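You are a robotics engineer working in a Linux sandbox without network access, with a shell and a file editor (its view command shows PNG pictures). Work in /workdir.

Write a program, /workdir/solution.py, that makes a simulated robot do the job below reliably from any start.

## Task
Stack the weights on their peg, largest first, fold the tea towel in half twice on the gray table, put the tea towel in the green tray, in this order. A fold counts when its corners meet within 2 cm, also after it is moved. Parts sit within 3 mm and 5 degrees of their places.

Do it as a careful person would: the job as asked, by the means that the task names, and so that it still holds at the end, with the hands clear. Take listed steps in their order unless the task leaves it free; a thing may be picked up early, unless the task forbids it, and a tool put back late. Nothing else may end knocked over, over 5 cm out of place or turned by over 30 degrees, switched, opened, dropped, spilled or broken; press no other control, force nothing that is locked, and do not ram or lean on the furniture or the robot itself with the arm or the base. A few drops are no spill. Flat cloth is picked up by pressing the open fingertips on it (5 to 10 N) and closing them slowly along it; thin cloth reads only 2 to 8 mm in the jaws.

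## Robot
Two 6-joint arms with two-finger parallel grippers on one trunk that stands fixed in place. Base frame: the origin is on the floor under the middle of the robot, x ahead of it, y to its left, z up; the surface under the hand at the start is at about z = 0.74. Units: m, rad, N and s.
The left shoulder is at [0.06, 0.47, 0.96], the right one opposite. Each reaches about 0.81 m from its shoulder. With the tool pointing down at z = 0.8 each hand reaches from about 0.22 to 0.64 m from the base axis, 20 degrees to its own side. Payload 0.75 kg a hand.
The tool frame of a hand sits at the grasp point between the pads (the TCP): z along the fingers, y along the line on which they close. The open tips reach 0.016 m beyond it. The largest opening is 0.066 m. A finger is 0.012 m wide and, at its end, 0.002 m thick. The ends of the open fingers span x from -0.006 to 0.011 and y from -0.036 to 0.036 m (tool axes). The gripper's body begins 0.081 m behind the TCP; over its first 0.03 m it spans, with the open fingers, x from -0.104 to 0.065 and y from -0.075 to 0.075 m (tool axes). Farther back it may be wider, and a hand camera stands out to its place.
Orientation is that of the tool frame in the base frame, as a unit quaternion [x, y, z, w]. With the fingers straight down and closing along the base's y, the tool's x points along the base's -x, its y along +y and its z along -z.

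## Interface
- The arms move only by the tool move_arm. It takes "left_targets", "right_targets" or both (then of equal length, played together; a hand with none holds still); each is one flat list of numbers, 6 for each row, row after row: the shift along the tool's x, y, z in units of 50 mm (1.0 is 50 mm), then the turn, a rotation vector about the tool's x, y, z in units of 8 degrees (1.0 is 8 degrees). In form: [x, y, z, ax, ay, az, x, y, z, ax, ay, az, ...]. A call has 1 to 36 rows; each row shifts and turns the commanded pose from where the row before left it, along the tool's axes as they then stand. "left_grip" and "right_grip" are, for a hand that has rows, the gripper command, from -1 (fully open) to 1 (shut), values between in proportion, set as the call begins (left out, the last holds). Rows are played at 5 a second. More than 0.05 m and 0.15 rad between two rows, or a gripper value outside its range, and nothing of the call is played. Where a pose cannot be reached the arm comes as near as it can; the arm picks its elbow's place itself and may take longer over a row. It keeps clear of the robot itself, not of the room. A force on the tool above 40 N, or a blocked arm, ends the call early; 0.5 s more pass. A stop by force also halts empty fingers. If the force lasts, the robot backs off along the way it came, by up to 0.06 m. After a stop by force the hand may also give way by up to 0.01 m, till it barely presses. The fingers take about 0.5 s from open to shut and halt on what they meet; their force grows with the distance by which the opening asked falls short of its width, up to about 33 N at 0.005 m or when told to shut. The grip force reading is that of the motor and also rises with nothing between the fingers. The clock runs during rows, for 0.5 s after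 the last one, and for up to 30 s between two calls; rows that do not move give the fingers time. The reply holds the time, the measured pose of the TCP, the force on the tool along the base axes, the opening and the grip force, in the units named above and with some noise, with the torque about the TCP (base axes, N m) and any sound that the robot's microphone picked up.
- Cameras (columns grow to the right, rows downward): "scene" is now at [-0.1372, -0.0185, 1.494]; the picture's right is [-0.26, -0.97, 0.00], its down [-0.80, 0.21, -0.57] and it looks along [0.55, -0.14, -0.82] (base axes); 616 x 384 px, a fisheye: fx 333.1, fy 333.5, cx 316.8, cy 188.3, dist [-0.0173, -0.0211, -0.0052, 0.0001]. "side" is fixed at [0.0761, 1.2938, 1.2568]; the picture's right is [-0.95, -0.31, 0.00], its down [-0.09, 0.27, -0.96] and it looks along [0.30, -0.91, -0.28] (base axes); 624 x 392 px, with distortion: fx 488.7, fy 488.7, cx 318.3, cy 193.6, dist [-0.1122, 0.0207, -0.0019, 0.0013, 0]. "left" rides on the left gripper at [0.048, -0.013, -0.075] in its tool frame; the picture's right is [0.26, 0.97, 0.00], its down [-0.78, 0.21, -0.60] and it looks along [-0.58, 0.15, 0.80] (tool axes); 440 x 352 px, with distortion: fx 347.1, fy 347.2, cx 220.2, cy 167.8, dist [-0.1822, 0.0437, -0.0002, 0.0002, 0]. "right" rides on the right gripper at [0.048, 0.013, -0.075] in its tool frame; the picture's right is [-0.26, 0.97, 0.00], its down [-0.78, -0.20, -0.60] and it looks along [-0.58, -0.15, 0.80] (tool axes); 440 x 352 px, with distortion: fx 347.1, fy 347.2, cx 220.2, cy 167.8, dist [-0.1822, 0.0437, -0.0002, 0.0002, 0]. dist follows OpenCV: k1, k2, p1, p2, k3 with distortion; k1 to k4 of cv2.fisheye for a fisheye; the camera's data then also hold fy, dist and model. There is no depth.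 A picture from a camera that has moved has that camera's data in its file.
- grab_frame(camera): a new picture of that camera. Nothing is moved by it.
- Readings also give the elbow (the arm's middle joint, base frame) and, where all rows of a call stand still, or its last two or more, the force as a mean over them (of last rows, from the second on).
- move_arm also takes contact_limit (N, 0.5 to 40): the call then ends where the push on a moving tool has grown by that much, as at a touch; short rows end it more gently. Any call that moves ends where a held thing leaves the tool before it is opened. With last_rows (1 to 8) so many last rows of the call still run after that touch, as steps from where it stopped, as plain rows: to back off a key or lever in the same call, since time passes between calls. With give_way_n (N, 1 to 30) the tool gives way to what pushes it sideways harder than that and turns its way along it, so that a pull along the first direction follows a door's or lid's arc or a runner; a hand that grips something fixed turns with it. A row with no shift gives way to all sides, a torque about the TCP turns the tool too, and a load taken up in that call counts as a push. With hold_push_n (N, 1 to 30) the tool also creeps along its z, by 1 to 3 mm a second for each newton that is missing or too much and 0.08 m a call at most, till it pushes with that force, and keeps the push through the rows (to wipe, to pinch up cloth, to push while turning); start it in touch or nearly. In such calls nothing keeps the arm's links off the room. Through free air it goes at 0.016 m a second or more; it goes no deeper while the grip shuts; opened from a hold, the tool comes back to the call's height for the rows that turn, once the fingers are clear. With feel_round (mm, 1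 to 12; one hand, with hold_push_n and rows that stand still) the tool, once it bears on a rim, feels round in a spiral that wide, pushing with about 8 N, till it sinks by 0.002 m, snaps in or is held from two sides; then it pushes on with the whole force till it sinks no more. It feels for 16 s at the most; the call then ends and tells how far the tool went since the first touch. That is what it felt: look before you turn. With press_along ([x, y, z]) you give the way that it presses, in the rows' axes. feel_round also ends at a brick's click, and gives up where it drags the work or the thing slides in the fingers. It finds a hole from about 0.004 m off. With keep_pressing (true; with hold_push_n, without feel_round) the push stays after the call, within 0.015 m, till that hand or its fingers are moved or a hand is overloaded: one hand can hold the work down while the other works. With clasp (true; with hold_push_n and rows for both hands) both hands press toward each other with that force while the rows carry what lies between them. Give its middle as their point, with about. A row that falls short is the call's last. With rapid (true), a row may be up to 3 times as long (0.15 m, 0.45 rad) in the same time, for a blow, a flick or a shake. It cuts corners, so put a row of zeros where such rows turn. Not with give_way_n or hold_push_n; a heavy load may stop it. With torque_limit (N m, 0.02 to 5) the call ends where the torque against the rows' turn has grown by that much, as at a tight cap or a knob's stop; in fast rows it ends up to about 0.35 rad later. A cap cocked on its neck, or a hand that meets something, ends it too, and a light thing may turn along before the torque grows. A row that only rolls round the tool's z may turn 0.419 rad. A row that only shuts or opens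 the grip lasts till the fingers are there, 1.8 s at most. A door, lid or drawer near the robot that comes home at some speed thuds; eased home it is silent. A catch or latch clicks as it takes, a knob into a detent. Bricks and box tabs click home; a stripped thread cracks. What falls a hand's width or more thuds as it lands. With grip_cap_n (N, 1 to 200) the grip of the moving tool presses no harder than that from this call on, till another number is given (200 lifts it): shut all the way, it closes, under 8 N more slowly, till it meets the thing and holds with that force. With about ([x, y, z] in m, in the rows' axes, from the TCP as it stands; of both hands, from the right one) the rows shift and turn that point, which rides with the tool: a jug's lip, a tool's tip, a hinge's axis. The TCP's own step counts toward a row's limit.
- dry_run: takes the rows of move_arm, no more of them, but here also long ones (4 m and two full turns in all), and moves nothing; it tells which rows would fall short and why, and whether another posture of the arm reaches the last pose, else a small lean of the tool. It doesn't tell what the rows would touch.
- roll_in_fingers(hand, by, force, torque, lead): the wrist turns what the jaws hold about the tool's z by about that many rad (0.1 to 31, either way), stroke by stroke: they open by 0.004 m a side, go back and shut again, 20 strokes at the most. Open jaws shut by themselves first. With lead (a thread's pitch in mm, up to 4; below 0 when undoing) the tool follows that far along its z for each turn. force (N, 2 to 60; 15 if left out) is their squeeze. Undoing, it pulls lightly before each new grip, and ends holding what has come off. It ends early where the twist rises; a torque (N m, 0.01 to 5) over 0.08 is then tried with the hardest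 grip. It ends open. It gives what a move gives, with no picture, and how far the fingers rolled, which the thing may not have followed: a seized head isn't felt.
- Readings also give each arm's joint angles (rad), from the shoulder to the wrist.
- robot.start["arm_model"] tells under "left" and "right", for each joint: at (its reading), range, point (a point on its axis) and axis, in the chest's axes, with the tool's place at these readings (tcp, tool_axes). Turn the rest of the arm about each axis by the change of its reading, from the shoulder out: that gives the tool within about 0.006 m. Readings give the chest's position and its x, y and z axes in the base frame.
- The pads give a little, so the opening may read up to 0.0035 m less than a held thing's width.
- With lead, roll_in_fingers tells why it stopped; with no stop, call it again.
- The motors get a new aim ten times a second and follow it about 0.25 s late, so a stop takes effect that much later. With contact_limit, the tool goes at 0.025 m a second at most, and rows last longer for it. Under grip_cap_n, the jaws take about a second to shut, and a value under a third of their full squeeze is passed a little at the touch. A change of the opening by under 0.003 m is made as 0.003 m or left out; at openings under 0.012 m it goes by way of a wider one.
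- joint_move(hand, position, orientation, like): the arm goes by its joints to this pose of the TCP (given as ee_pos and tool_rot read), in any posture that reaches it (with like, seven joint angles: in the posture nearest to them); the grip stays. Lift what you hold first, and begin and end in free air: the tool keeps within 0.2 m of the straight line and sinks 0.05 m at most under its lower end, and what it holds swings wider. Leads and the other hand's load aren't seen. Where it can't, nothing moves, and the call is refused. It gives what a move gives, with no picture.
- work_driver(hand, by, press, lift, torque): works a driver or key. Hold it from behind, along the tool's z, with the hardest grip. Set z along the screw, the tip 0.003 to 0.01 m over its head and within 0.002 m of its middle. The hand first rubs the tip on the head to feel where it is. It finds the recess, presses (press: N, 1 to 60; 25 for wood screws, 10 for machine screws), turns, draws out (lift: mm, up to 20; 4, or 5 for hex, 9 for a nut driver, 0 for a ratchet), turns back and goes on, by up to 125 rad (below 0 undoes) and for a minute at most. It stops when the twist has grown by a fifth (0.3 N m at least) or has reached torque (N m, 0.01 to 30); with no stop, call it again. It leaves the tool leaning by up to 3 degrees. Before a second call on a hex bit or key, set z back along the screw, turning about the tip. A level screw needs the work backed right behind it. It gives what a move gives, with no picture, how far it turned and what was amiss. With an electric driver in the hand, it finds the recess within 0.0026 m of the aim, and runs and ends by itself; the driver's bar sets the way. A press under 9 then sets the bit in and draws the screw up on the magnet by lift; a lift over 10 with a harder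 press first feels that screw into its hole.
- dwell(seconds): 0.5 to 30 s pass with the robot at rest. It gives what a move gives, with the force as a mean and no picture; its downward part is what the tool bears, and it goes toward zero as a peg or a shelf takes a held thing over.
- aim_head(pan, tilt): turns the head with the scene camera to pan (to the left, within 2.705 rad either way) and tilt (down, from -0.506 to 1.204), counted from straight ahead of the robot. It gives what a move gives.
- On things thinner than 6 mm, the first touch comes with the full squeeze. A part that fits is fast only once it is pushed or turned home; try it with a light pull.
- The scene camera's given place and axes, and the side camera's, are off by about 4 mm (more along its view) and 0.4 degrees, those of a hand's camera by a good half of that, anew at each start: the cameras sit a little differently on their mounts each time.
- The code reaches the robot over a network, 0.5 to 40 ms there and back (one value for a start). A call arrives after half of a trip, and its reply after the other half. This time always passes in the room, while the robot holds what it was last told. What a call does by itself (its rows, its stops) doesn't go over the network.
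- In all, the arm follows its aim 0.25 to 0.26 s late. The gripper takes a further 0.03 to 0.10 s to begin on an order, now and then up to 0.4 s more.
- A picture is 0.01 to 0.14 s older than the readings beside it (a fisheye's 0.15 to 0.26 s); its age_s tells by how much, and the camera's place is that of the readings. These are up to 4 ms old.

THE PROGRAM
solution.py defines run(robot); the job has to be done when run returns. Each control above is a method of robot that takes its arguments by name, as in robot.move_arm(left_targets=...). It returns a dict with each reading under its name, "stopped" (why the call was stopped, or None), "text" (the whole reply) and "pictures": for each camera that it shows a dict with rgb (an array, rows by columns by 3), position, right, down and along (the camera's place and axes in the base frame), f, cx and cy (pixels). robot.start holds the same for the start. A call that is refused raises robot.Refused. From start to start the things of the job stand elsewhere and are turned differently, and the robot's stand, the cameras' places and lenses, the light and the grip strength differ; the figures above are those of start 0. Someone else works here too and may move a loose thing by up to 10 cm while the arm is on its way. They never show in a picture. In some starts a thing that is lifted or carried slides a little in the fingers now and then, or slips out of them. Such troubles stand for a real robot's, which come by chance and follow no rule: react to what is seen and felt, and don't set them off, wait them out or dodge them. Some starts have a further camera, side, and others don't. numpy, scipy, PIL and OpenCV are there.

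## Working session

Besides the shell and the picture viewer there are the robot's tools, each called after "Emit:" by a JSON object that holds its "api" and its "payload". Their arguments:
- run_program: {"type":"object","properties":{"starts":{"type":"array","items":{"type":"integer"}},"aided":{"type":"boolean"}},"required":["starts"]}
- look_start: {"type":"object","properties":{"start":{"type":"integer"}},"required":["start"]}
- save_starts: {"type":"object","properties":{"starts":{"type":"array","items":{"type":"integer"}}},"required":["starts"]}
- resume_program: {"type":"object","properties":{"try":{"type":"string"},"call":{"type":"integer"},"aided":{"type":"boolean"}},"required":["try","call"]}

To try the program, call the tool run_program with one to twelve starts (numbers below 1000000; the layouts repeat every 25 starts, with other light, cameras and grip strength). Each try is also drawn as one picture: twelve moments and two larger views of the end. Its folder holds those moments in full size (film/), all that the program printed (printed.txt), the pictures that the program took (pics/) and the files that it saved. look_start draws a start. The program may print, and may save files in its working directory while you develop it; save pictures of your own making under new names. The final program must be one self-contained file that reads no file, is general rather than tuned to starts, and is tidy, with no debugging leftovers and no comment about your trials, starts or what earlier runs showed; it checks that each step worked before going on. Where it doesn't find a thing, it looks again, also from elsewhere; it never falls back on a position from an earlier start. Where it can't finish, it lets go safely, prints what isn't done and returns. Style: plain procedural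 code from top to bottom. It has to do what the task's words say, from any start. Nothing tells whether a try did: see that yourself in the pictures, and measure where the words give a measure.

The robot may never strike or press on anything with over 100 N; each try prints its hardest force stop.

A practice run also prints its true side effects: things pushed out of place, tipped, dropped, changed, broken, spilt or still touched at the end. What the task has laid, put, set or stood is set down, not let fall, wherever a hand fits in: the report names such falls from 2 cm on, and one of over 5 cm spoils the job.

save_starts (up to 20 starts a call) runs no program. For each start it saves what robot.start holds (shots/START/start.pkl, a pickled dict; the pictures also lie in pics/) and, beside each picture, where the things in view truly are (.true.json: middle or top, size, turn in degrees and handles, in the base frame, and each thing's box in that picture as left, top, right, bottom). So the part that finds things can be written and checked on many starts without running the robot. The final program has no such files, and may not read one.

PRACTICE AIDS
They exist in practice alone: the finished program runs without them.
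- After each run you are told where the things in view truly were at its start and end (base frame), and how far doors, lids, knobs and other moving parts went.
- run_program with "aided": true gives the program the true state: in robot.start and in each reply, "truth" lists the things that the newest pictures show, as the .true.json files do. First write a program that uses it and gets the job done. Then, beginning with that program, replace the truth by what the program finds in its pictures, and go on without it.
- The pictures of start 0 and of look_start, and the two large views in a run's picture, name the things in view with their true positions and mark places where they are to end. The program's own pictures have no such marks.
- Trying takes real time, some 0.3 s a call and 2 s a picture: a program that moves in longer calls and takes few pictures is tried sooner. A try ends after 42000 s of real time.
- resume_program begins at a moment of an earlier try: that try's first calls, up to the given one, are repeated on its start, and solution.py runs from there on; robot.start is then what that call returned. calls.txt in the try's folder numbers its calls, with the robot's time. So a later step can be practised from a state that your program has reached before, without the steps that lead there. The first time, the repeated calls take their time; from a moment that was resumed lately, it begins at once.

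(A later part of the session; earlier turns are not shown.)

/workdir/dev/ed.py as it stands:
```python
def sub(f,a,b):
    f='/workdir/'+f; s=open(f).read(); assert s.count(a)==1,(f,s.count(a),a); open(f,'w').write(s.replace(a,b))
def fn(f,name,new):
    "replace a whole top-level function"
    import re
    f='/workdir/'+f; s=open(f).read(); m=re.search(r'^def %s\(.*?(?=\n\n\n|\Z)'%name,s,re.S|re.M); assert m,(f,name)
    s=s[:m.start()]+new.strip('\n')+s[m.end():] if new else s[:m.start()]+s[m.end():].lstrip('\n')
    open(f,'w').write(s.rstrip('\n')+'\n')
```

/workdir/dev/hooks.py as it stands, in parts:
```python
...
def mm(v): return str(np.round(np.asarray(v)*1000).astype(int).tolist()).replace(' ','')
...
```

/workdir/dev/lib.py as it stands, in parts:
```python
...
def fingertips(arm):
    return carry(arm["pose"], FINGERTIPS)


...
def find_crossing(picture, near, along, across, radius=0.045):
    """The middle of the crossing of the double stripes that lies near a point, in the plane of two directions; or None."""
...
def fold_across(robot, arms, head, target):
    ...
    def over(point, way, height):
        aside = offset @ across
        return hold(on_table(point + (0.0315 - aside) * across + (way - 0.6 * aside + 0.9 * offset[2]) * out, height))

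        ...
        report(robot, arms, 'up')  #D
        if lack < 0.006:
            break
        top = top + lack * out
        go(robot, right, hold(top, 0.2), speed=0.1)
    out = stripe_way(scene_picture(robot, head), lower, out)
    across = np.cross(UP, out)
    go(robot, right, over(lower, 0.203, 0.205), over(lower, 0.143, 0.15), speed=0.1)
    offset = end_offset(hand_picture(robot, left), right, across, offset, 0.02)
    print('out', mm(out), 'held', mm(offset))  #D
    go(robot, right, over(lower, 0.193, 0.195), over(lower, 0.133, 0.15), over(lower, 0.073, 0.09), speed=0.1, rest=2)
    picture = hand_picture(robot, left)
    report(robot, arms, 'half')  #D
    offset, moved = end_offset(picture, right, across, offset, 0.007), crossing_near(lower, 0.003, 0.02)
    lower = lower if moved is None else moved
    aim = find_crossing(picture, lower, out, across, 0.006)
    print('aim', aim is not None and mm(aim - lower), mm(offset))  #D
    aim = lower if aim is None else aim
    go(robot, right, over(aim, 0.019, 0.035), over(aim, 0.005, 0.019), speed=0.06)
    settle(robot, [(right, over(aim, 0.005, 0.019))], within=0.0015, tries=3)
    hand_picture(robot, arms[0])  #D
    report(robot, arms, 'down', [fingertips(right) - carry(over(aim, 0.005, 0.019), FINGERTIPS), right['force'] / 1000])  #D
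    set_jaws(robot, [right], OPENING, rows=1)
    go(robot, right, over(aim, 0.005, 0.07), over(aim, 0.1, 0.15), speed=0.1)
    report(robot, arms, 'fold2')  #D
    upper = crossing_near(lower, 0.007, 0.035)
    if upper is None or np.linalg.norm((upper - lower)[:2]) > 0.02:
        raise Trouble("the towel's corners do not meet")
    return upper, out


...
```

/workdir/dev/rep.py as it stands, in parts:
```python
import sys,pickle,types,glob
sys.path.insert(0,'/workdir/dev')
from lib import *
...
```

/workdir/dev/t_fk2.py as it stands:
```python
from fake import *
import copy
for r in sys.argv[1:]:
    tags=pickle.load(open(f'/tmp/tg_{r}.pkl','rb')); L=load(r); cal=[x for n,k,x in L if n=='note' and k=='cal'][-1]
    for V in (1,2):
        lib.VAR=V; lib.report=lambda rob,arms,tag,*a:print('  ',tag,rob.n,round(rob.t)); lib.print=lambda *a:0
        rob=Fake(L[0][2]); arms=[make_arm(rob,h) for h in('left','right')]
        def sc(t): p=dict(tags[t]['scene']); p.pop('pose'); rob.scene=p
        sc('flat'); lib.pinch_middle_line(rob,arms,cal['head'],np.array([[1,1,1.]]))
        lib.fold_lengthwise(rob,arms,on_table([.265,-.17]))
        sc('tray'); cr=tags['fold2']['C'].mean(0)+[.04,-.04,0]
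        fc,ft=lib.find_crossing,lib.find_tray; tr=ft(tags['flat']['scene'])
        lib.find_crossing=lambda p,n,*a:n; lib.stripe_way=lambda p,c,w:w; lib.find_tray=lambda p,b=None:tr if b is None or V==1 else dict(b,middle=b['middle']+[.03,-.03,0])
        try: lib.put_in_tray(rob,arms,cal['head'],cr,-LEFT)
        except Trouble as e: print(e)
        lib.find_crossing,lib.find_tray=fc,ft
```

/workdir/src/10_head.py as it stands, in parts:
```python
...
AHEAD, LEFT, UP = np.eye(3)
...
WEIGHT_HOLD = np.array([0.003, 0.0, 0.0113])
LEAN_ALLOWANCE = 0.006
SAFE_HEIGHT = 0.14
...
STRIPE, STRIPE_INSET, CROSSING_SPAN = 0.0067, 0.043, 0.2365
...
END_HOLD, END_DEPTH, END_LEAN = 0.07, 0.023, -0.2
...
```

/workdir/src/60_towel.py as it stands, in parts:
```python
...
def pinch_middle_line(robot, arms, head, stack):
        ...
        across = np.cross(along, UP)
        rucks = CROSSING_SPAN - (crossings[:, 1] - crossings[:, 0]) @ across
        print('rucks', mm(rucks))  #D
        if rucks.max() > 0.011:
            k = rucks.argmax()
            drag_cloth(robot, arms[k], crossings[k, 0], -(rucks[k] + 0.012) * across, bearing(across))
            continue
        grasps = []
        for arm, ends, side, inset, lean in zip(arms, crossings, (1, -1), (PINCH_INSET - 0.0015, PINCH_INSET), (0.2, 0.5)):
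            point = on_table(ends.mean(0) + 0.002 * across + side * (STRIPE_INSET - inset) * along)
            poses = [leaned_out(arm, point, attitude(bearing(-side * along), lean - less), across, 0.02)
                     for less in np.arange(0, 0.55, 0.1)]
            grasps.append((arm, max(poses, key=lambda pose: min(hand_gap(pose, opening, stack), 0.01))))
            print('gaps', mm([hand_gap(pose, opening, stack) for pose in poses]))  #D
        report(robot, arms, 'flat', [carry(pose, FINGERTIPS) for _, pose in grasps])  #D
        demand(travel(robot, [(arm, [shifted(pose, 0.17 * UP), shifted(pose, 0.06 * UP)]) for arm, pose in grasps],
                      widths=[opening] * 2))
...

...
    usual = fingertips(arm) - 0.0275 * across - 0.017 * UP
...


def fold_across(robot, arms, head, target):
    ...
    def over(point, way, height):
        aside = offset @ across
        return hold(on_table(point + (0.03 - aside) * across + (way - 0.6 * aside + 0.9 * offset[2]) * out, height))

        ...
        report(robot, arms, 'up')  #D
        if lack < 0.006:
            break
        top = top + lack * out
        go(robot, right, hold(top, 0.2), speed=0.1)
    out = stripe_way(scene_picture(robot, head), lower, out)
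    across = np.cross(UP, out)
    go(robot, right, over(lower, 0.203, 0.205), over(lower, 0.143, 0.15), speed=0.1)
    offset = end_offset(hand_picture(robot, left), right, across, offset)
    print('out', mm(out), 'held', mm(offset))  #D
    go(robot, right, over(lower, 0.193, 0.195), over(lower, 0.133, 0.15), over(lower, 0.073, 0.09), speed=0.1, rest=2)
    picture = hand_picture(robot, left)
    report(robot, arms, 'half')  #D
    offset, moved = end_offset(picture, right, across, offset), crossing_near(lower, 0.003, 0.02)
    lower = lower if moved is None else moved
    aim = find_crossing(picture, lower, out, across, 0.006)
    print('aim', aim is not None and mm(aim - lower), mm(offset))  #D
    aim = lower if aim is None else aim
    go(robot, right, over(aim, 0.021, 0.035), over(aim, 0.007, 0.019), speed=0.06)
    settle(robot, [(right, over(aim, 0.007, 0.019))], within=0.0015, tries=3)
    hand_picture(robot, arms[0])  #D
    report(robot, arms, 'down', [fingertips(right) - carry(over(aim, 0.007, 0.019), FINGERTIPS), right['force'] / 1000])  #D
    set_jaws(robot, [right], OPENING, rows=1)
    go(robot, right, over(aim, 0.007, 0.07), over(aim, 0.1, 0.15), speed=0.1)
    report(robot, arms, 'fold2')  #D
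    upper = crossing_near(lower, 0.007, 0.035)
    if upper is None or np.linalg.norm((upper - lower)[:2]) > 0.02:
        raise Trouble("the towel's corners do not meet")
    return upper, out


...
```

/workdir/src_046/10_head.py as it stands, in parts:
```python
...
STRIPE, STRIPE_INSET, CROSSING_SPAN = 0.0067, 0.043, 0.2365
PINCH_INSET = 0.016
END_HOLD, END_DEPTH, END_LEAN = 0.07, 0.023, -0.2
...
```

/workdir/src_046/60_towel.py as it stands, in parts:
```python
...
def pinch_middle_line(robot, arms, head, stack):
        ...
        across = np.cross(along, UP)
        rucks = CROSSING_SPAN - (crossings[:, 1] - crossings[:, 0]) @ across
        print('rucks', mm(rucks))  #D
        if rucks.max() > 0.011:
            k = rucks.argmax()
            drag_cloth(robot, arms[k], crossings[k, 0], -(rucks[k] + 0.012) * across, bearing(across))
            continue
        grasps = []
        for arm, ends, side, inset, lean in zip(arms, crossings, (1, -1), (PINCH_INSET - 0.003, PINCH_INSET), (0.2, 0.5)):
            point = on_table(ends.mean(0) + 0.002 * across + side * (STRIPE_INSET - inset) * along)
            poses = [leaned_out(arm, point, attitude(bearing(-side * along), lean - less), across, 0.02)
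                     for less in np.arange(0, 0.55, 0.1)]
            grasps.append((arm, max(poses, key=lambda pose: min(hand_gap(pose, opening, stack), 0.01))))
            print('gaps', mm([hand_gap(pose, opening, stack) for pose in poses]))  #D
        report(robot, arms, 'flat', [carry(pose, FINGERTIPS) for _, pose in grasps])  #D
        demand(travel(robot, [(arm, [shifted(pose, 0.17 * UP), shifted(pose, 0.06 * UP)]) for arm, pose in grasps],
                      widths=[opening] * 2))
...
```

View /workdir/view/a.png

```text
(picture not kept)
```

```bash
cd /workdir && cat > /tmp/e3.py <<'E'
import sys; sys.path.insert(0,'/workdir/dev')
from ed import *
f='src/60_towel.py'
fn(f,'end_offset','''
def end_offset(picture, arm, across, before):
    """How far the held end's crossing is from its usual place under the fingertips; as before if a drooping corner hides it."""
    usual = fingertips(arm) - 0.0275 * across - 0.017 * UP
    place = find_crossing(picture, usual, UP, across, 0.02)
    return before if place is None or abs((place - usual) @ across) > 0.009 else place - usual
''')
sub(f,'right, across, offset, 0.02)','right, across, offset)')
sub(f,'right, across, offset, 0.007)','right, across, offset)')
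sub(f,'(0.0315 - aside)','(0.03 - aside)')
s=open(f).read().replace('over(aim, 0.005, 0.019)','over(aim, 0.007, 0.019)').replace('over(aim, 0.005, 0.07)','over(aim, 0.007, 0.07)').replace('over(aim, 0.019, 0.035)','over(aim, 0.021, 0.035)'); open(f,'w').write(s)
sub(f,'(PINCH_INSET - 0.003, PINCH_INSET)','(PINCH_INSET - 0.0015, PINCH_INSET)')
sub('src/10_head.py','PINCH_INSET = 0.016','PINCH_INSET = 0.0145')
E
python3 /tmp/e3.py; for s in 157 190; do grep -B5 -A6 "PEG NOT" runs/048_start$s/out.txt | cut -c1-170; echo; done; grep -B8 -A14 "call 163" runs/048_start190/out.txt | grep -v "\] fit" | cut -c1-170
```

```text
[261 353s] fit [0.89 0.88 0.98] [ 0.2  0.  -0.2] [-1.   1.1]
[267 358s] ## over red w28.9 F [4,0,-1] inhand [3.5,0.4,13.8] [-6.  -0.9] est [1.4,0.3,104.2] err [1.4,1.0,-2.7] tilt 2/2 true [1,0,106] 0
[269 361s] ## in red w28.9 F [1,0,0] est [-0.2,-0.6,84.8] err [1.1,0.8,-3.1] tilt 2/2 true [0,-1,87] 0
[271 362s] ## seat red w28.9 F [-6,0,0] est [1.1,0.2,76.9] err [1.5,0.5,-3.0] tilt 1/2 true [1,0,79] 0
[272 362s] fit [0.47] [-0.8 -0.2  1.2] [-1.2  0.6]
[272 362s] PEG NOT SEEN
[273 365s]    [call 273 stopped: stopped in row 7 (left hand): the force on the tool changed by as much as was asked; the commanded pose now lies on the row's line, as fa
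[281 376s] fit [0.8  0.94 0.57] [-2.7  2.4 -1.4] [-2.4  0.1]
[281 376s] ## seen red w65.9 F [-5,0,0] err [1.7,0.7,-2.3] tilt 2/0
[285 382s] fit [0.95] [-0.1 -0.3  1.1] [-0.8  0.5]
[285 382s] ## peg stand w65.9 F [0,0,2] err [2.1,-0.1,-1.2] tilt 1/0
[287 386s] crossing 0.32 [351.  279.9 742. ] [-1.  1.  0.]

[251 328s] fit [0.86 0.76 1.  ] [ 0.4 -0.1 -0.5] [-0.5  0.5]
[253 330s] ## over red w28.9 F [0,-1,1] inhand [0.6,0.7,13.3] [-5.4 -0.6] est [-0.0,-0.6,103.5] err [1.7,-1.0,-2.0] tilt 0/3 true [-1,0,106] 0
[255 332s] ## in red w28.9 F [2,0,0] est [0.1,0.1,84.6] err [2.0,-0.2,-1.9] tilt 1/2 true [-1,0,87] 0
[257 333s] ## seat red w28.9 F [3,0,1] est [-0.1,0.2,76.0] err [1.9,-0.1,-2.5] tilt 1/3 true [-1,0,79] 0
[258 333s] fit [0.54] [-0.8 -0.4  0.5] [-1.3 -0.8]
[258 333s] PEG NOT SEEN
[259 335s]    [call 259 stopped: stopped in row 6 (left hand): the force on the tool changed by as much as was asked; the commanded pose now lies on the row's line, as fa
[260 337s]    [call 260 stopped: stopped in row 6 (left hand): the force on the tool changed by as much as was asked; the commanded pose now lies on the row's line, as fa
[267 345s] fit [0.82 0.93 0.5 ] [-2.8  0.2 -1.4] [-2.   0.6]
[267 345s] ## seen red w65.7 F [-5,2,0] err [1.1,-1.0,-0.8] tilt 2/0
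[271 352s] fit [0.92] [-0.   0.8  1.9] [-0.7 -0.1]
[271 352s] ## peg stand w65.7 F [-1,0,0] err [1.3,-0.7,1.1] tilt 1/0

[145 196s] grasp purple 10 0.14 0.15
[147 200s] ## ready purple w65.9 F [1,0,2] err [0.7,-0.3,-0.4] tilt 2/0
[150 205s] ## at purple w60.0 F [-2,2,1] inhand [3.0,0.0,11.3] [-7.2 -0.8] err [2.2,-0.4,-0.9] tilt 2/0
[153 208s] ## held purple w43.3 F [0,0,-5] inhand [2.4,0.7,12.3] [-6.2 -0.4] err [1.6,-1.0,-1.6] tilt 2/0
[162 219s] ## over purple w43.3 F [5,-2,-2] inhand [2.5,0.7,12.3] [-6.4  0. ] est [0.7,-1.6,103.7] err [1.8,-0.6,-1.7] tilt 0/2 true [0,-2,106] 0
[163 221s]    [call 163 stopped: stopped in row 6 (left hand): the force on the tool changed by as much as was asked; the commanded pose now lies on the row's line, as fa
[173 231s] ## over purple w43.1 F [2,1,1] inhand [1.9,0.7,11.5] [-17.5  -0.7] est [3.5,-1.7,103.3] err [2.6,-0.6,-2.1] tilt 3/3 true [1,-2,106] 0
[180 238s] ## over purple w43.1 F [-2,1,-3] inhand [1.7,0.8,11.7] [-17.5  -0.6] est [-0.4,-1.9,102.6] err [2.7,-0.8,-1.8] tilt 0/3 true [-3,-1,105] 0
[182 240s] ## in purple w43.1 F [1,0,1] est [1.6,-0.4,88.3] err [2.8,-0.3,-2.1] tilt 0/3 true [-1,0,91] 0
[184 243s] ## seat purple w43.1 F [0,1,0] est [1.4,-1.3,51.2] err [3.0,-1.2,-2.1] tilt 1/2 true [-1,0,54] 0
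[192 252s] ## seen purple w65.9 F [-5,1,0] err [0.0,-0.7,0.1] tilt 1/0
[196 257s] ## peg stand w65.9 F [-3,2,2] err [0.9,0.0,1.2] tilt 1/0
[200 263s] ## seen yellow w65.9 F [-4,0,-1] err [0.2,-0.5,0.2] tilt 3/0
```

```bash
cd /workdir && sed -i 's/^LEAN_ALLOWANCE = 0.006/LEAN_ALLOWANCE = 0.005/' src/10_head.py && python3 dev/build.py dev && cd dev && python3 t_fk2.py 037_start52 | tail -2; cd ..
```

```text
   tray 103 169
the towel does not lie within the tray
```

Emit:
{"api": "run_program", "payload": {"starts": [163,164,166,167,168,170,171,172,182,185,157,199], "aided": true}}

```text
start 163: the program ran to its end; ended at 440 s after 312 calls; force stops 0; side effects: none; picture: runs/049_start163/film.png
truly, at the start (base frame, m): peg stand middle [0.38, 0.297, 0.795], turned -177.0 degrees; blue pattern weight middle [0.484, 0.281, 0.756], turned -167.0 degrees; orange pattern weight middle [0.391, 0.135, 0.755], turned 71.0 degrees; purple pattern weight middle [0.299, 0.328, 0.756], turned 85.0 degrees; yellow pattern weight middle [0.292, 0.262, 0.756], turned -17.0 degrees; red pattern weight middle [0.565, 0.159, 0.754], turned -138.0 degrees; tea towel middle [0.421, -0.103, 0.741], its own corners [[0.259, 0.127, 0.741], [0.261, -0.317, 0.741], [0.577, -0.326, 0.742], [0.575, 0.117, 0.741]], 100% lying open; gray table top [0.582, -0.28, 0.74], turned 90.0 degrees; linen tray top [0.483, -0.544, 0.744], turned -67.0 degrees; weights board middle [0.413, 0.234, 0.744], turned 87.0 degrees
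truly, at the end (base frame, m): peg stand middle [0.374, 0.206, 0.795], turned -176.0 degrees; blue pattern weight middle [0.375, 0.205, 0.768], turned 177.0 degrees; orange pattern weight middle [0.374, 0.206, 0.782], turned -39.0 degrees; purple pattern weight middle [0.375, 0.205, 0.796], turned -1.0 degrees; yellow pattern weight middle [0.374, 0.205, 0.81], turned -33.0 degrees; red pattern weight middle [0.374, 0.207, 0.824], turned -178.0 degrees; tea towel middle [0.378, -0.109, 0.744], its own corners [[0.318, 0.121, 0.741], [0.312, -0.322, 0.743], [0.308, -0.334, 0.741], [0.319, 0.108, 0.741]], 47% lying open; gray table top [0.582, -0.28, 0.74], turned 90.0 degrees; linen tray top [0.483, -0.544, 0.744], turned -67.0 degrees; green tray middle [0.483, -0.544, 0.755], turned -67.0 degrees

start 164: the program ran to its end; ended at 529 s after 403 calls; force stops 0; side effects: none; picture: runs/049_start164/film.png
truly, at the start (base frame, m): peg stand middle [0.629, 0.264, 0.793], turned -1.0 degrees; blue pattern weight middle [0.313, 0.407, 0.755], turned -5.0 degrees; orange pattern weight middle [0.522, 0.409, 0.756], turned -117.0 degrees; purple pattern weight middle [0.415, 0.357, 0.756], turned -51.0 degrees; yellow pattern weight middle [0.476, 0.285, 0.756], turned -121.0 degrees; red pattern weight middle [0.619, 0.445, 0.753], turned -106.0 degrees; tea towel middle [0.471, -0.003, 0.741], its own corners [[0.309, 0.227, 0.741], [0.312, -0.216, 0.741], [0.627, -0.226, 0.742], [0.625, 0.218, 0.741]], 100% lying open; gray table top [0.632, -0.18, 0.74], turned 90.0 degrees; linen tray top [0.606, -0.42, 0.744], turned -65.0 degrees; weights board middle [0.468, 0.346, 0.744], turned 90.0 degrees
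truly, at the end (base frame, m): peg stand middle [0.596, 0.287, 0.795], turned -1.0 degrees; blue pattern weight middle [0.595, 0.287, 0.768], turned -145.0 degrees; orange pattern weight middle [0.597, 0.286, 0.782], turned -128.0 degrees; purple pattern weight middle [0.596, 0.286, 0.796], turned -31.0 degrees; yellow pattern weight middle [0.596, 0.286, 0.81], turned -116.0 degrees; red pattern weight middle [0.595, 0.287, 0.824], turned -160.0 degrees; tea towel middle [0.618, -0.42, 0.75], its own corners [[0.516, -0.333, 0.746], [0.524, -0.344, 0.749], [0.517, -0.339, 0.751], [0.517, -0.341, 0.745]], 26% lying open; gray table top [0.632, -0.18, 0.74], turned 90.0 degrees; linen tray top [0.606, -0.42, 0.744], turned -65.0 degrees

start 166: the program ran to its end; ended at 452 s after 351 calls; force stops 0; side effects: none; picture: runs/049_start166/film.png
truly, at the start (base frame, m): peg stand middle [0.615, 0.343, 0.793], turned 163.0 degrees; blue pattern weight middle [0.293, 0.385, 0.754], turned 150.0 degrees; orange pattern weight middle [0.488, 0.294, 0.756], turned 99.0 degrees; purple pattern weight middle [0.285, 0.233, 0.747], turned 142.0 degrees; yellow pattern weight middle [0.381, 0.373, 0.756], turned -18.0 degrees; red pattern weight middle [0.499, 0.365, 0.756], turned 148.0 degrees; tea towel middle [0.471, -0.003, 0.741], its own corners [[0.309, 0.227, 0.741], [0.312, -0.216, 0.741], [0.627, -0.226, 0.742], [0.625, 0.218, 0.741]], 100% lying open; gray table top [0.632, -0.18, 0.74], turned 90.0 degrees; linen tray top [0.599, -0.422, 0.744], turned -93.0 degrees; weights board middle [0.452, 0.345, 0.744], turned 90.0 degrees
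truly, at the end (base frame, m): peg stand middle [0.574, 0.339, 0.795], turned 163.0 degrees; blue pattern weight middle [0.573, 0.338, 0.768], turned -57.0 degrees; orange pattern weight middle [0.573, 0.338, 0.782], turned 81.0 degrees; purple pattern weight middle [0.573, 0.338, 0.796], turned 113.0 degrees; yellow pattern weight middle [0.573, 0.339, 0.81], turned -15.0 degrees; red pattern weight middle [0.574, 0.339, 0.824], turned 148.0 degrees; tea towel middle [0.602, -0.418, 0.748], its own corners [[0.539, -0.296, 0.745], [0.543, -0.308, 0.749], [0.536, -0.306, 0.751], [0.539, -0.31, 0.745]], 26% lying open; gray table top [0.632, -0.18, 0.74], turned 90.0 degrees; linen tray top [0.599, -0.422, 0.744], turned -93.0 degrees

start 167: the program ran to its end; ended at 497 s after 383 calls; force stops 0; side effects: none; picture: runs/049_start167/film.png
truly, at the start (base frame, m): peg stand middle [0.622, 0.411, 0.792], turned -68.0 degrees; blue pattern weight middle [0.281, 0.365, 0.752], turned -99.0 degrees; orange pattern weight middle [0.427, 0.277, 0.756], turned 156.0 degrees; purple pattern weight middle [0.454, 0.367, 0.756], turned 149.0 degrees; yellow pattern weight middle [0.365, 0.373, 0.756], turned -59.0 degrees; red pattern weight middle [0.283, 0.266, 0.747], turned -105.0 degrees; tea towel middle [0.501, -0.015, 0.741], its own corners [[0.336, 0.212, 0.741], [0.345, -0.23, 0.741], [0.66, -0.235, 0.742], [0.652, 0.208, 0.741]], 100% lying open; gray table top [0.632, -0.18, 0.74], turned 90.0 degrees; linen tray top [0.534, -0.411, 0.744], turned -100.0 degrees; weights board middle [0.452, 0.345, 0.744], turned 90.0 degrees
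truly, at the end (base frame, m): peg stand middle [0.583, 0.409, 0.795], turned -68.0 degrees; blue pattern weight middle [0.583, 0.409, 0.768], turned 38.0 degrees; orange pattern weight middle [0.583, 0.408, 0.782], turned 174.0 degrees; purple pattern weight middle [0.583, 0.408, 0.796], turned 156.0 degrees; yellow pattern weight middle [0.582, 0.409, 0.81], turned -66.0 degrees; red pattern weight middle [0.582, 0.409, 0.824], turned -114.0 degrees; tea towel middle [0.537, -0.418, 0.749], its own corners [[0.471, -0.301, 0.745], [0.473, -0.309, 0.749], [0.464, -0.306, 0.751], [0.468, -0.317, 0.745]], 26% lying open; gray table top [0.632, -0.18, 0.74], turned 90.0 degrees; linen tray top [0.534, -0.411, 0.744], turned -100.0 degrees; green tray middle [0.534, -0.411, 0.755], turned -100.0 degrees; weights board middle [0.452, 0.347, 0.744], turned 89.0 degrees

start 168: the program ran to its end; ended at 538 s after 406 calls; force stops 0; side effects: none; picture: runs/049_start168/film.png
truly, at the start (base frame, m): peg stand middle [0.617, 0.402, 0.793], turned -54.0 degrees; blue pattern weight middle [0.306, 0.373, 0.756], turned -26.0 degrees; orange pattern weight middle [0.439, 0.3, 0.756], turned 90.0 degrees; purple pattern weight middle [0.3, 0.244, 0.754], turned 97.0 degrees; yellow pattern weight middle [0.423, 0.403, 0.756], turned -178.0 degrees; red pattern weight middle [0.464, 0.233, 0.747], turned -128.0 degrees; tea towel middle [0.471, -0.003, 0.741], its own corners [[0.309, 0.227, 0.741], [0.312, -0.216, 0.741], [0.627, -0.226, 0.742], [0.625, 0.218, 0.741]], 100% lying open; gray table top [0.632, -0.18, 0.74], turned 90.0 degrees; linen tray top [0.521, -0.4, 0.744], turned -86.0 degrees; weights board middle [0.454, 0.345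, 0.744], turned 90.0 degrees; green tray middle [0.521, -0.4, 0.755], turned -86.0 degrees
truly, at the end (base frame, m): peg stand middle [0.587, 0.401, 0.795], turned -53.0 degrees; blue pattern weight middle [0.588, 0.401, 0.768], turned 42.0 degrees; orange pattern weight middle [0.588, 0.402, 0.782], turned 103.0 degrees; purple pattern weight middle [0.587, 0.402, 0.796], turned 74.0 degrees; yellow pattern weight middle [0.588, 0.402, 0.81], turned -175.0 degrees; red pattern weight middle [0.587, 0.402, 0.824], turned 136.0 degrees; tea towel middle [0.521, -0.398, 0.749], its own corners [[0.426, -0.3, 0.745], [0.436, -0.308, 0.749], [0.429, -0.308, 0.751], [0.427, -0.313, 0.745]], 26% lying open; gray table top [0.632, -0.18, 0.74], turned 90.0 degrees; linen tray top [0.521, -0.4, 0.744], turned -86.0 degrees; green tray middle [0.521, -0.4, 0.755], turned -86.0 degrees; weights board middle [0.454, 0.345, 0.744], turned 90.0 degrees

start 170: the program ran to its end; ended at 465 s after 355 calls; force stops 0; side effects: none; picture: runs/049_start170/film.png
truly, at the start (base frame, m): peg stand middle [0.614, 0.311, 0.793], turned 138.0 degrees; blue pattern weight middle [0.293, 0.388, 0.754], turned 72.0 degrees; orange pattern weight middle [0.437, 0.3, 0.756], turned 90.0 degrees; purple pattern weight middle [0.29, 0.274, 0.753], turned 117.0 degrees; yellow pattern weight middle [0.416, 0.438, 0.756], turned 159.0 degrees; red pattern weight middle [0.511, 0.309, 0.756], turned -88.0 degrees; tea towel middle [0.504, -0.004, 0.741], its own corners [[0.337, 0.222, 0.741], [0.35, -0.221, 0.741], [0.665, -0.223, 0.742], [0.653, 0.22, 0.741]], 100% lying open; gray table top [0.632, -0.18, 0.74], turned 90.0 degrees; linen tray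 top [0.558, -0.444, 0.744], turned -96.0 degrees; weights board middle [0.452, 0.345, 0.744], turned 90.0 degrees
truly, at the end (base frame, m): peg stand middle [0.584, 0.302, 0.795], turned 138.0 degrees; blue pattern weight middle [0.585, 0.301, 0.768], turned -150.0 degrees; orange pattern weight middle [0.584, 0.301, 0.782], turned 91.0 degrees; purple pattern weight middle [0.583, 0.302, 0.796], turned -92.0 degrees; yellow pattern weight middle [0.584, 0.301, 0.81], turned 146.0 degrees; red pattern weight middle [0.584, 0.302, 0.824], turned -87.0 degrees; tea towel middle [0.564, -0.441, 0.748], its own corners [[0.497, -0.323, 0.745], [0.502, -0.333, 0.749], [0.493, -0.333, 0.751], [0.498, -0.336, 0.745]], 27% lying open; gray table top [0.632, -0.18, 0.74], turned 90.0 degrees; linen tray top [0.558, -0.444, 0.744], turned -96.0 degrees; green tray middle [0.558, -0.444, 0.755], turned -96.0 degrees

start 171: the program ran to its end; ended at 449 s after 345 calls; force stops 0; side effects: none; picture: runs/049_start171/film.png
truly, at the start (base frame, m): peg stand middle [0.592, 0.293, 0.795], turned -138.0 degrees; blue pattern weight middle [0.299, 0.386, 0.753], turned -100.0 degrees; orange pattern weight middle [0.298, 0.305, 0.753], turned -84.0 degrees; purple pattern weight middle [0.479, 0.321, 0.756], turned 51.0 degrees; yellow pattern weight middle [0.421, 0.395, 0.756], turned -155.0 degrees; red pattern weight middle [0.454, 0.237, 0.752], turned 122.0 degrees; tea towel middle [0.471, -0.003, 0.741], its own corners [[0.309, 0.227, 0.741], [0.311, -0.217, 0.741], [0.627, -0.226, 0.742], [0.625, 0.217, 0.741]], 100% lying open; gray table top [0.632, -0.18, 0.74], turned 90.0 degrees; linen tray top [0.507, -0.419, 0.744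], turned -93.0 degrees; weights board middle [0.465, 0.342, 0.744], turned 88.0 degrees
truly, at the end (base frame, m): peg stand middle [0.59, 0.293, 0.795], turned -138.0 degrees; blue pattern weight middle [0.59, 0.293, 0.768], turned 28.0 degrees; orange pattern weight middle [0.589, 0.293, 0.782], turned 53.0 degrees; purple pattern weight middle [0.589, 0.293, 0.796], turned 53.0 degrees; yellow pattern weight middle [0.59, 0.293, 0.81], turned -162.0 degrees; red pattern weight middle [0.589, 0.293, 0.824], turned 17.0 degrees; tea towel middle [0.508, -0.418, 0.749], its own corners [[0.435, -0.304, 0.745], [0.438, -0.316, 0.749], [0.427, -0.316, 0.751], [0.434, -0.317, 0.745]], 25% lying open; gray table top [0.632, -0.18, 0.74], turned 90.0 degrees; linen tray top [0.507, -0.419, 0.744], turned -93.0 degrees; green tray middle [0.507, -0.419, 0.755], turned -93.0 degrees

start 172: the program ran to its end; ended at 447 s after 364 calls; force stops 0; side effects: none; picture: runs/049_start172/film.png
truly, at the start (base frame, m): peg stand middle [0.6, 0.307, 0.795], turned -117.0 degrees; blue pattern weight middle [0.387, 0.432, 0.756], turned 123.0 degrees; orange pattern weight middle [0.487, 0.35, 0.756], turned 90.0 degrees; purple pattern weight middle [0.354, 0.337, 0.756], turned -52.0 degrees; yellow pattern weight middle [0.498, 0.414, 0.756], turned 53.0 degrees; red pattern weight middle [0.605, 0.471, 0.756], turned 175.0 degrees; tea towel middle [0.521, 0.047, 0.741], its own corners [[0.359, 0.277, 0.741], [0.361, -0.167, 0.741], [0.677, -0.176, 0.742], [0.675, 0.267, 0.741]], 100% lying open; gray table top [0.682, -0.13, 0.74], turned 90.0 degrees; linen tray top [0.562, -0.393, 0.744], turned -106.0 degrees; weights board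 middle [0.502, 0.395, 0.744], turned 90.0 degrees
truly, at the end (base frame, m): peg stand middle [0.6, 0.346, 0.795], turned -117.0 degrees; blue pattern weight middle [0.6, 0.347, 0.768], turned 116.0 degrees; orange pattern weight middle [0.599, 0.346, 0.782], turned 94.0 degrees; purple pattern weight middle [0.601, 0.346, 0.796], turned -57.0 degrees; yellow pattern weight middle [0.6, 0.346, 0.81], turned 47.0 degrees; red pattern weight middle [0.6, 0.346, 0.824], turned 164.0 degrees; tea towel middle [0.566, -0.388, 0.749], its own corners [[0.52, -0.258, 0.745], [0.521, -0.274, 0.749], [0.515, -0.27, 0.751], [0.517, -0.271, 0.745]], 26% lying open; gray table top [0.682, -0.13, 0.74], turned 90.0 degrees; linen tray top [0.562, -0.393, 0.744], turned -106.0 degrees; weights board middle [0.502, 0.395, 0.744], turned 90.0 degrees

start 182: the program ran to its end; ended at 519 s after 401 calls; force stops 0; side effects: none; picture: runs/049_start182/film.png
truly, at the start (base frame, m): peg stand middle [0.614, 0.397, 0.793], turned 98.0 degrees; blue pattern weight middle [0.425, 0.473, 0.756], turned -80.0 degrees; orange pattern weight middle [0.384, 0.398, 0.756], turned 10.0 degrees; purple pattern weight middle [0.352, 0.486, 0.756], turned -63.0 degrees; yellow pattern weight middle [0.485, 0.329, 0.752], turned 12.0 degrees; red pattern weight middle [0.546, 0.526, 0.756], turned 92.0 degrees; tea towel middle [0.471, 0.097, 0.741], its own corners [[0.309, 0.327, 0.741], [0.311, -0.116, 0.741], [0.627, -0.126, 0.742], [0.625, 0.318, 0.741]], 100% lying open; gray table top [0.632, -0.08, 0.74], turned 90.0 degrees; linen tray top [0.494, -0.308, 0.744], turned -109.0 degrees; weights board middle [0.446, 0.438, 0.744], turned 92.0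 degrees; green tray middle [0.494, -0.308, 0.755], turned -109.0 degrees
truly, at the end (base frame, m): peg stand middle [0.575, 0.395, 0.795], turned 98.0 degrees; blue pattern weight middle [0.576, 0.395, 0.768], turned -89.0 degrees; orange pattern weight middle [0.576, 0.394, 0.782], turned 15.0 degrees; purple pattern weight middle [0.575, 0.395, 0.796], turned -8.0 degrees; yellow pattern weight middle [0.575, 0.395, 0.81], turned -90.0 degrees; red pattern weight middle [0.575, 0.395, 0.824], turned 76.0 degrees; tea towel middle [0.501, -0.308, 0.748], its own corners [[0.439, -0.185, 0.745], [0.446, -0.197, 0.749], [0.441, -0.195, 0.751], [0.437, -0.2, 0.745]], 27% lying open; gray table top [0.632, -0.08, 0.74], turned 90.0 degrees; linen tray top [0.494, -0.308, 0.744], turned -109.0 degrees; weights board middle [0.447, 0.438, 0.744], turned 92.0 degrees

start 185: the program ran to its end; ended at 472 s after 363 calls; force stops 0; side effects: none; picture: runs/049_start185/film.png
truly, at the start (base frame, m): peg stand middle [0.617, 0.24, 0.792], turned -57.0 degrees; blue pattern weight middle [0.453, 0.34, 0.756], turned 21.0 degrees; orange pattern weight middle [0.442, 0.24, 0.754], turned 91.0 degrees; purple pattern weight middle [0.294, 0.302, 0.754], turned 67.0 degrees; yellow pattern weight middle [0.615, 0.379, 0.752], turned -8.0 degrees; red pattern weight middle [0.538, 0.448, 0.753], turned -175.0 degrees; tea towel middle [0.471, -0.003, 0.741], its own corners [[0.309, 0.227, 0.741], [0.311, -0.217, 0.741], [0.627, -0.226, 0.742], [0.625, 0.217, 0.741]], 100% lying open; gray table top [0.632, -0.18, 0.74], turned 90.0 degrees; linen tray top [0.613, -0.431, 0.744], turned -102.0 degrees; weights board middle [0.451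, 0.343, 0.744], turned 92.0 degrees
truly, at the end (base frame, m): peg stand middle [0.59, 0.27, 0.795], turned -57.0 degrees; blue pattern weight middle [0.59, 0.27, 0.768], turned 19.0 degrees; orange pattern weight middle [0.589, 0.27, 0.782], turned -18.0 degrees; purple pattern weight middle [0.589, 0.271, 0.796], turned -151.0 degrees; yellow pattern weight middle [0.59, 0.271, 0.81], turned -17.0 degrees; red pattern weight middle [0.59, 0.271, 0.824], turned -97.0 degrees; tea towel middle [0.611, -0.428, 0.748], its own corners [[0.56, -0.299, 0.745], [0.561, -0.309, 0.748], [0.552, -0.312, 0.751], [0.561, -0.317, 0.745]], 26% lying open; gray table top [0.632, -0.18, 0.74], turned 90.0 degrees; linen tray top [0.613, -0.431, 0.744], turned -102.0 degrees; weights board middle [0.451, 0.343, 0.744], turned 92.0 degrees

start 157: the program ran to its end; ended at 496 s after 375 calls; force stops 0; side effects: none; picture: runs/049_start157/film.png
truly, at the start (base frame, m): peg stand middle [0.614, 0.397, 0.793], turned 98.0 degrees; blue pattern weight middle [0.425, 0.473, 0.756], turned -80.0 degrees; orange pattern weight middle [0.384, 0.398, 0.756], turned 10.0 degrees; purple pattern weight middle [0.352, 0.485, 0.756], turned -63.0 degrees; yellow pattern weight middle [0.486, 0.329, 0.752], turned 12.0 degrees; red pattern weight middle [0.546, 0.526, 0.756], turned 92.0 degrees; tea towel middle [0.471, 0.097, 0.741], its own corners [[0.309, 0.327, 0.741], [0.311, -0.117, 0.741], [0.627, -0.126, 0.742], [0.625, 0.317, 0.741]], 100% lying open; gray table top [0.632, -0.08, 0.74], turned 90.0 degrees; linen tray top [0.494, -0.308, 0.744], turned -109.0 degrees; weights board middle [0.447, 0.437, 0.744], turned 92.0 degrees
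truly, at the end (base frame, m): peg stand middle [0.573, 0.396, 0.795], turned 93.0 degrees; blue pattern weight middle [0.574, 0.395, 0.768], turned -94.0 degrees; orange pattern weight middle [0.573, 0.396, 0.782], turned 12.0 degrees; purple pattern weight middle [0.573, 0.396, 0.796], turned -121.0 degrees; yellow pattern weight middle [0.573, 0.396, 0.81], turned -83.0 degrees; red pattern weight middle [0.574, 0.395, 0.824], turned 61.0 degrees; tea towel middle [0.498, -0.304, 0.749], its own corners [[0.453, -0.177, 0.745], [0.453, -0.187, 0.749], [0.443, -0.186, 0.751], [0.45, -0.19, 0.745]], 26% lying open; gray table top [0.632, -0.08, 0.74], turned 90.0 degrees; linen tray top [0.494, -0.308, 0.744], turned -109.0 degrees; weights board middle [0.447, 0.437, 0.744], turned 92.0 degrees

start 199: the program ran to its end; ended at 511 s after 401 calls; force stops 0; side effects: none; picture: runs/049_start199/film.png
truly, at the start (base frame, m): peg stand middle [0.591, 0.308, 0.795], turned 87.0 degrees; blue pattern weight middle [0.3, 0.292, 0.756], turned 16.0 degrees; orange pattern weight middle [0.465, 0.177, 0.756], turned 170.0 degrees; purple pattern weight middle [0.366, 0.218, 0.756], turned 107.0 degrees; yellow pattern weight middle [0.292, 0.182, 0.755], turned -12.0 degrees; red pattern weight middle [0.578, 0.192, 0.756], turned 101.0 degrees; tea towel middle [0.466, -0.12, 0.741], its own corners [[0.304, 0.11, 0.741], [0.306, -0.333, 0.741], [0.622, -0.343, 0.742], [0.62, 0.1, 0.741]], 100% lying open; gray table top [0.632, -0.28, 0.74], turned 90.0 degrees; linen tray top [0.553, -0.553, 0.744], turned -90.0 degrees; weights board middle [0.447, 0.244, 0.744], turned 89.0 degrees
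truly, at the end (base frame, m): peg stand middle [0.576, 0.305, 0.795], turned 87.0 degrees; blue pattern weight middle [0.577, 0.305, 0.768], turned -8.0 degrees; orange pattern weight middle [0.575, 0.305, 0.782], turned -171.0 degrees; purple pattern weight middle [0.576, 0.305, 0.796], turned 128.0 degrees; yellow pattern weight middle [0.576, 0.305, 0.81], turned 129.0 degrees; red pattern weight middle [0.576, 0.305, 0.824], turned 129.0 degrees; tea towel middle [0.558, -0.559, 0.748], its own corners [[0.48, -0.447, 0.745], [0.484, -0.458, 0.749], [0.475, -0.459, 0.751], [0.479, -0.461, 0.745]], 27% lying open; gray table top [0.632, -0.28, 0.74], turned 90.0 degrees; linen tray top [0.553, -0.553, 0.744], turned -90.0 degrees; green tray middle [0.553, -0.553, 0.755], turned -90.0 degrees
```

```bash
cd /workdir && grep -v "##\|crossing\|grasp\|box\|fit" runs/049_start163/out.txt | tail -80; ls runs/049_start163
```

```text
[0 0s] VAR 1
[38 44s] head 4 [[2,0,0],[4,0,0],[3,-3,0],[5,-2,0]]
[52 74s] place [-0.     0.004 -0.002] [ 0.     0.004 -0.048]
[282 382s] rucks [0,0]
[282 382s] gaps [-4,5,13,21,27,37]
[282 382s] gaps [320,339,353,362,367,367]
[284 382s] ** flat pairs [[-316,10,0],[-316,9,-1]] e [-2,444,-1] spread 553 at [417,122] 0.743 1.0 [65.9, 65.9] [[422,106,740],[419,-310,740]]
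[296 402s] ** pinch pairs [[-276,8,0],[-277,8,-1]] e [-5,443,-1] spread 532 at [416,123] 0.756 0.91 [3.8, 3.8] 
[296 402s] plan 0.2220000000000001 0.31 -0.3998334814183214 -0.3081211866150949 0.004177222395940129
[300 409s] ** hang pairs [[-5,12,0],[-7,14,1]] e [1,439,3] spread 452 at [254,131] 0.954 0.07 [2.2, 2.6] [[256,119,940],[254,-296,941]]
[303 414s] ** fold1 pairs [[-3,10,0],[-5,14,1]] e [0,442,-1] spread 454 at [310,137] 0.768 0.51 [2.2, 2.6] 
[309 426s] Not done: folding the tea towel, putting the tea towel in the tray (the left hand missed the towel's crease).
[312 440s] real 1473 s, cpu 52 s
calls.txt
film
film.png
log.pkl
out.txt
pics
printed.txt
solution.py
```

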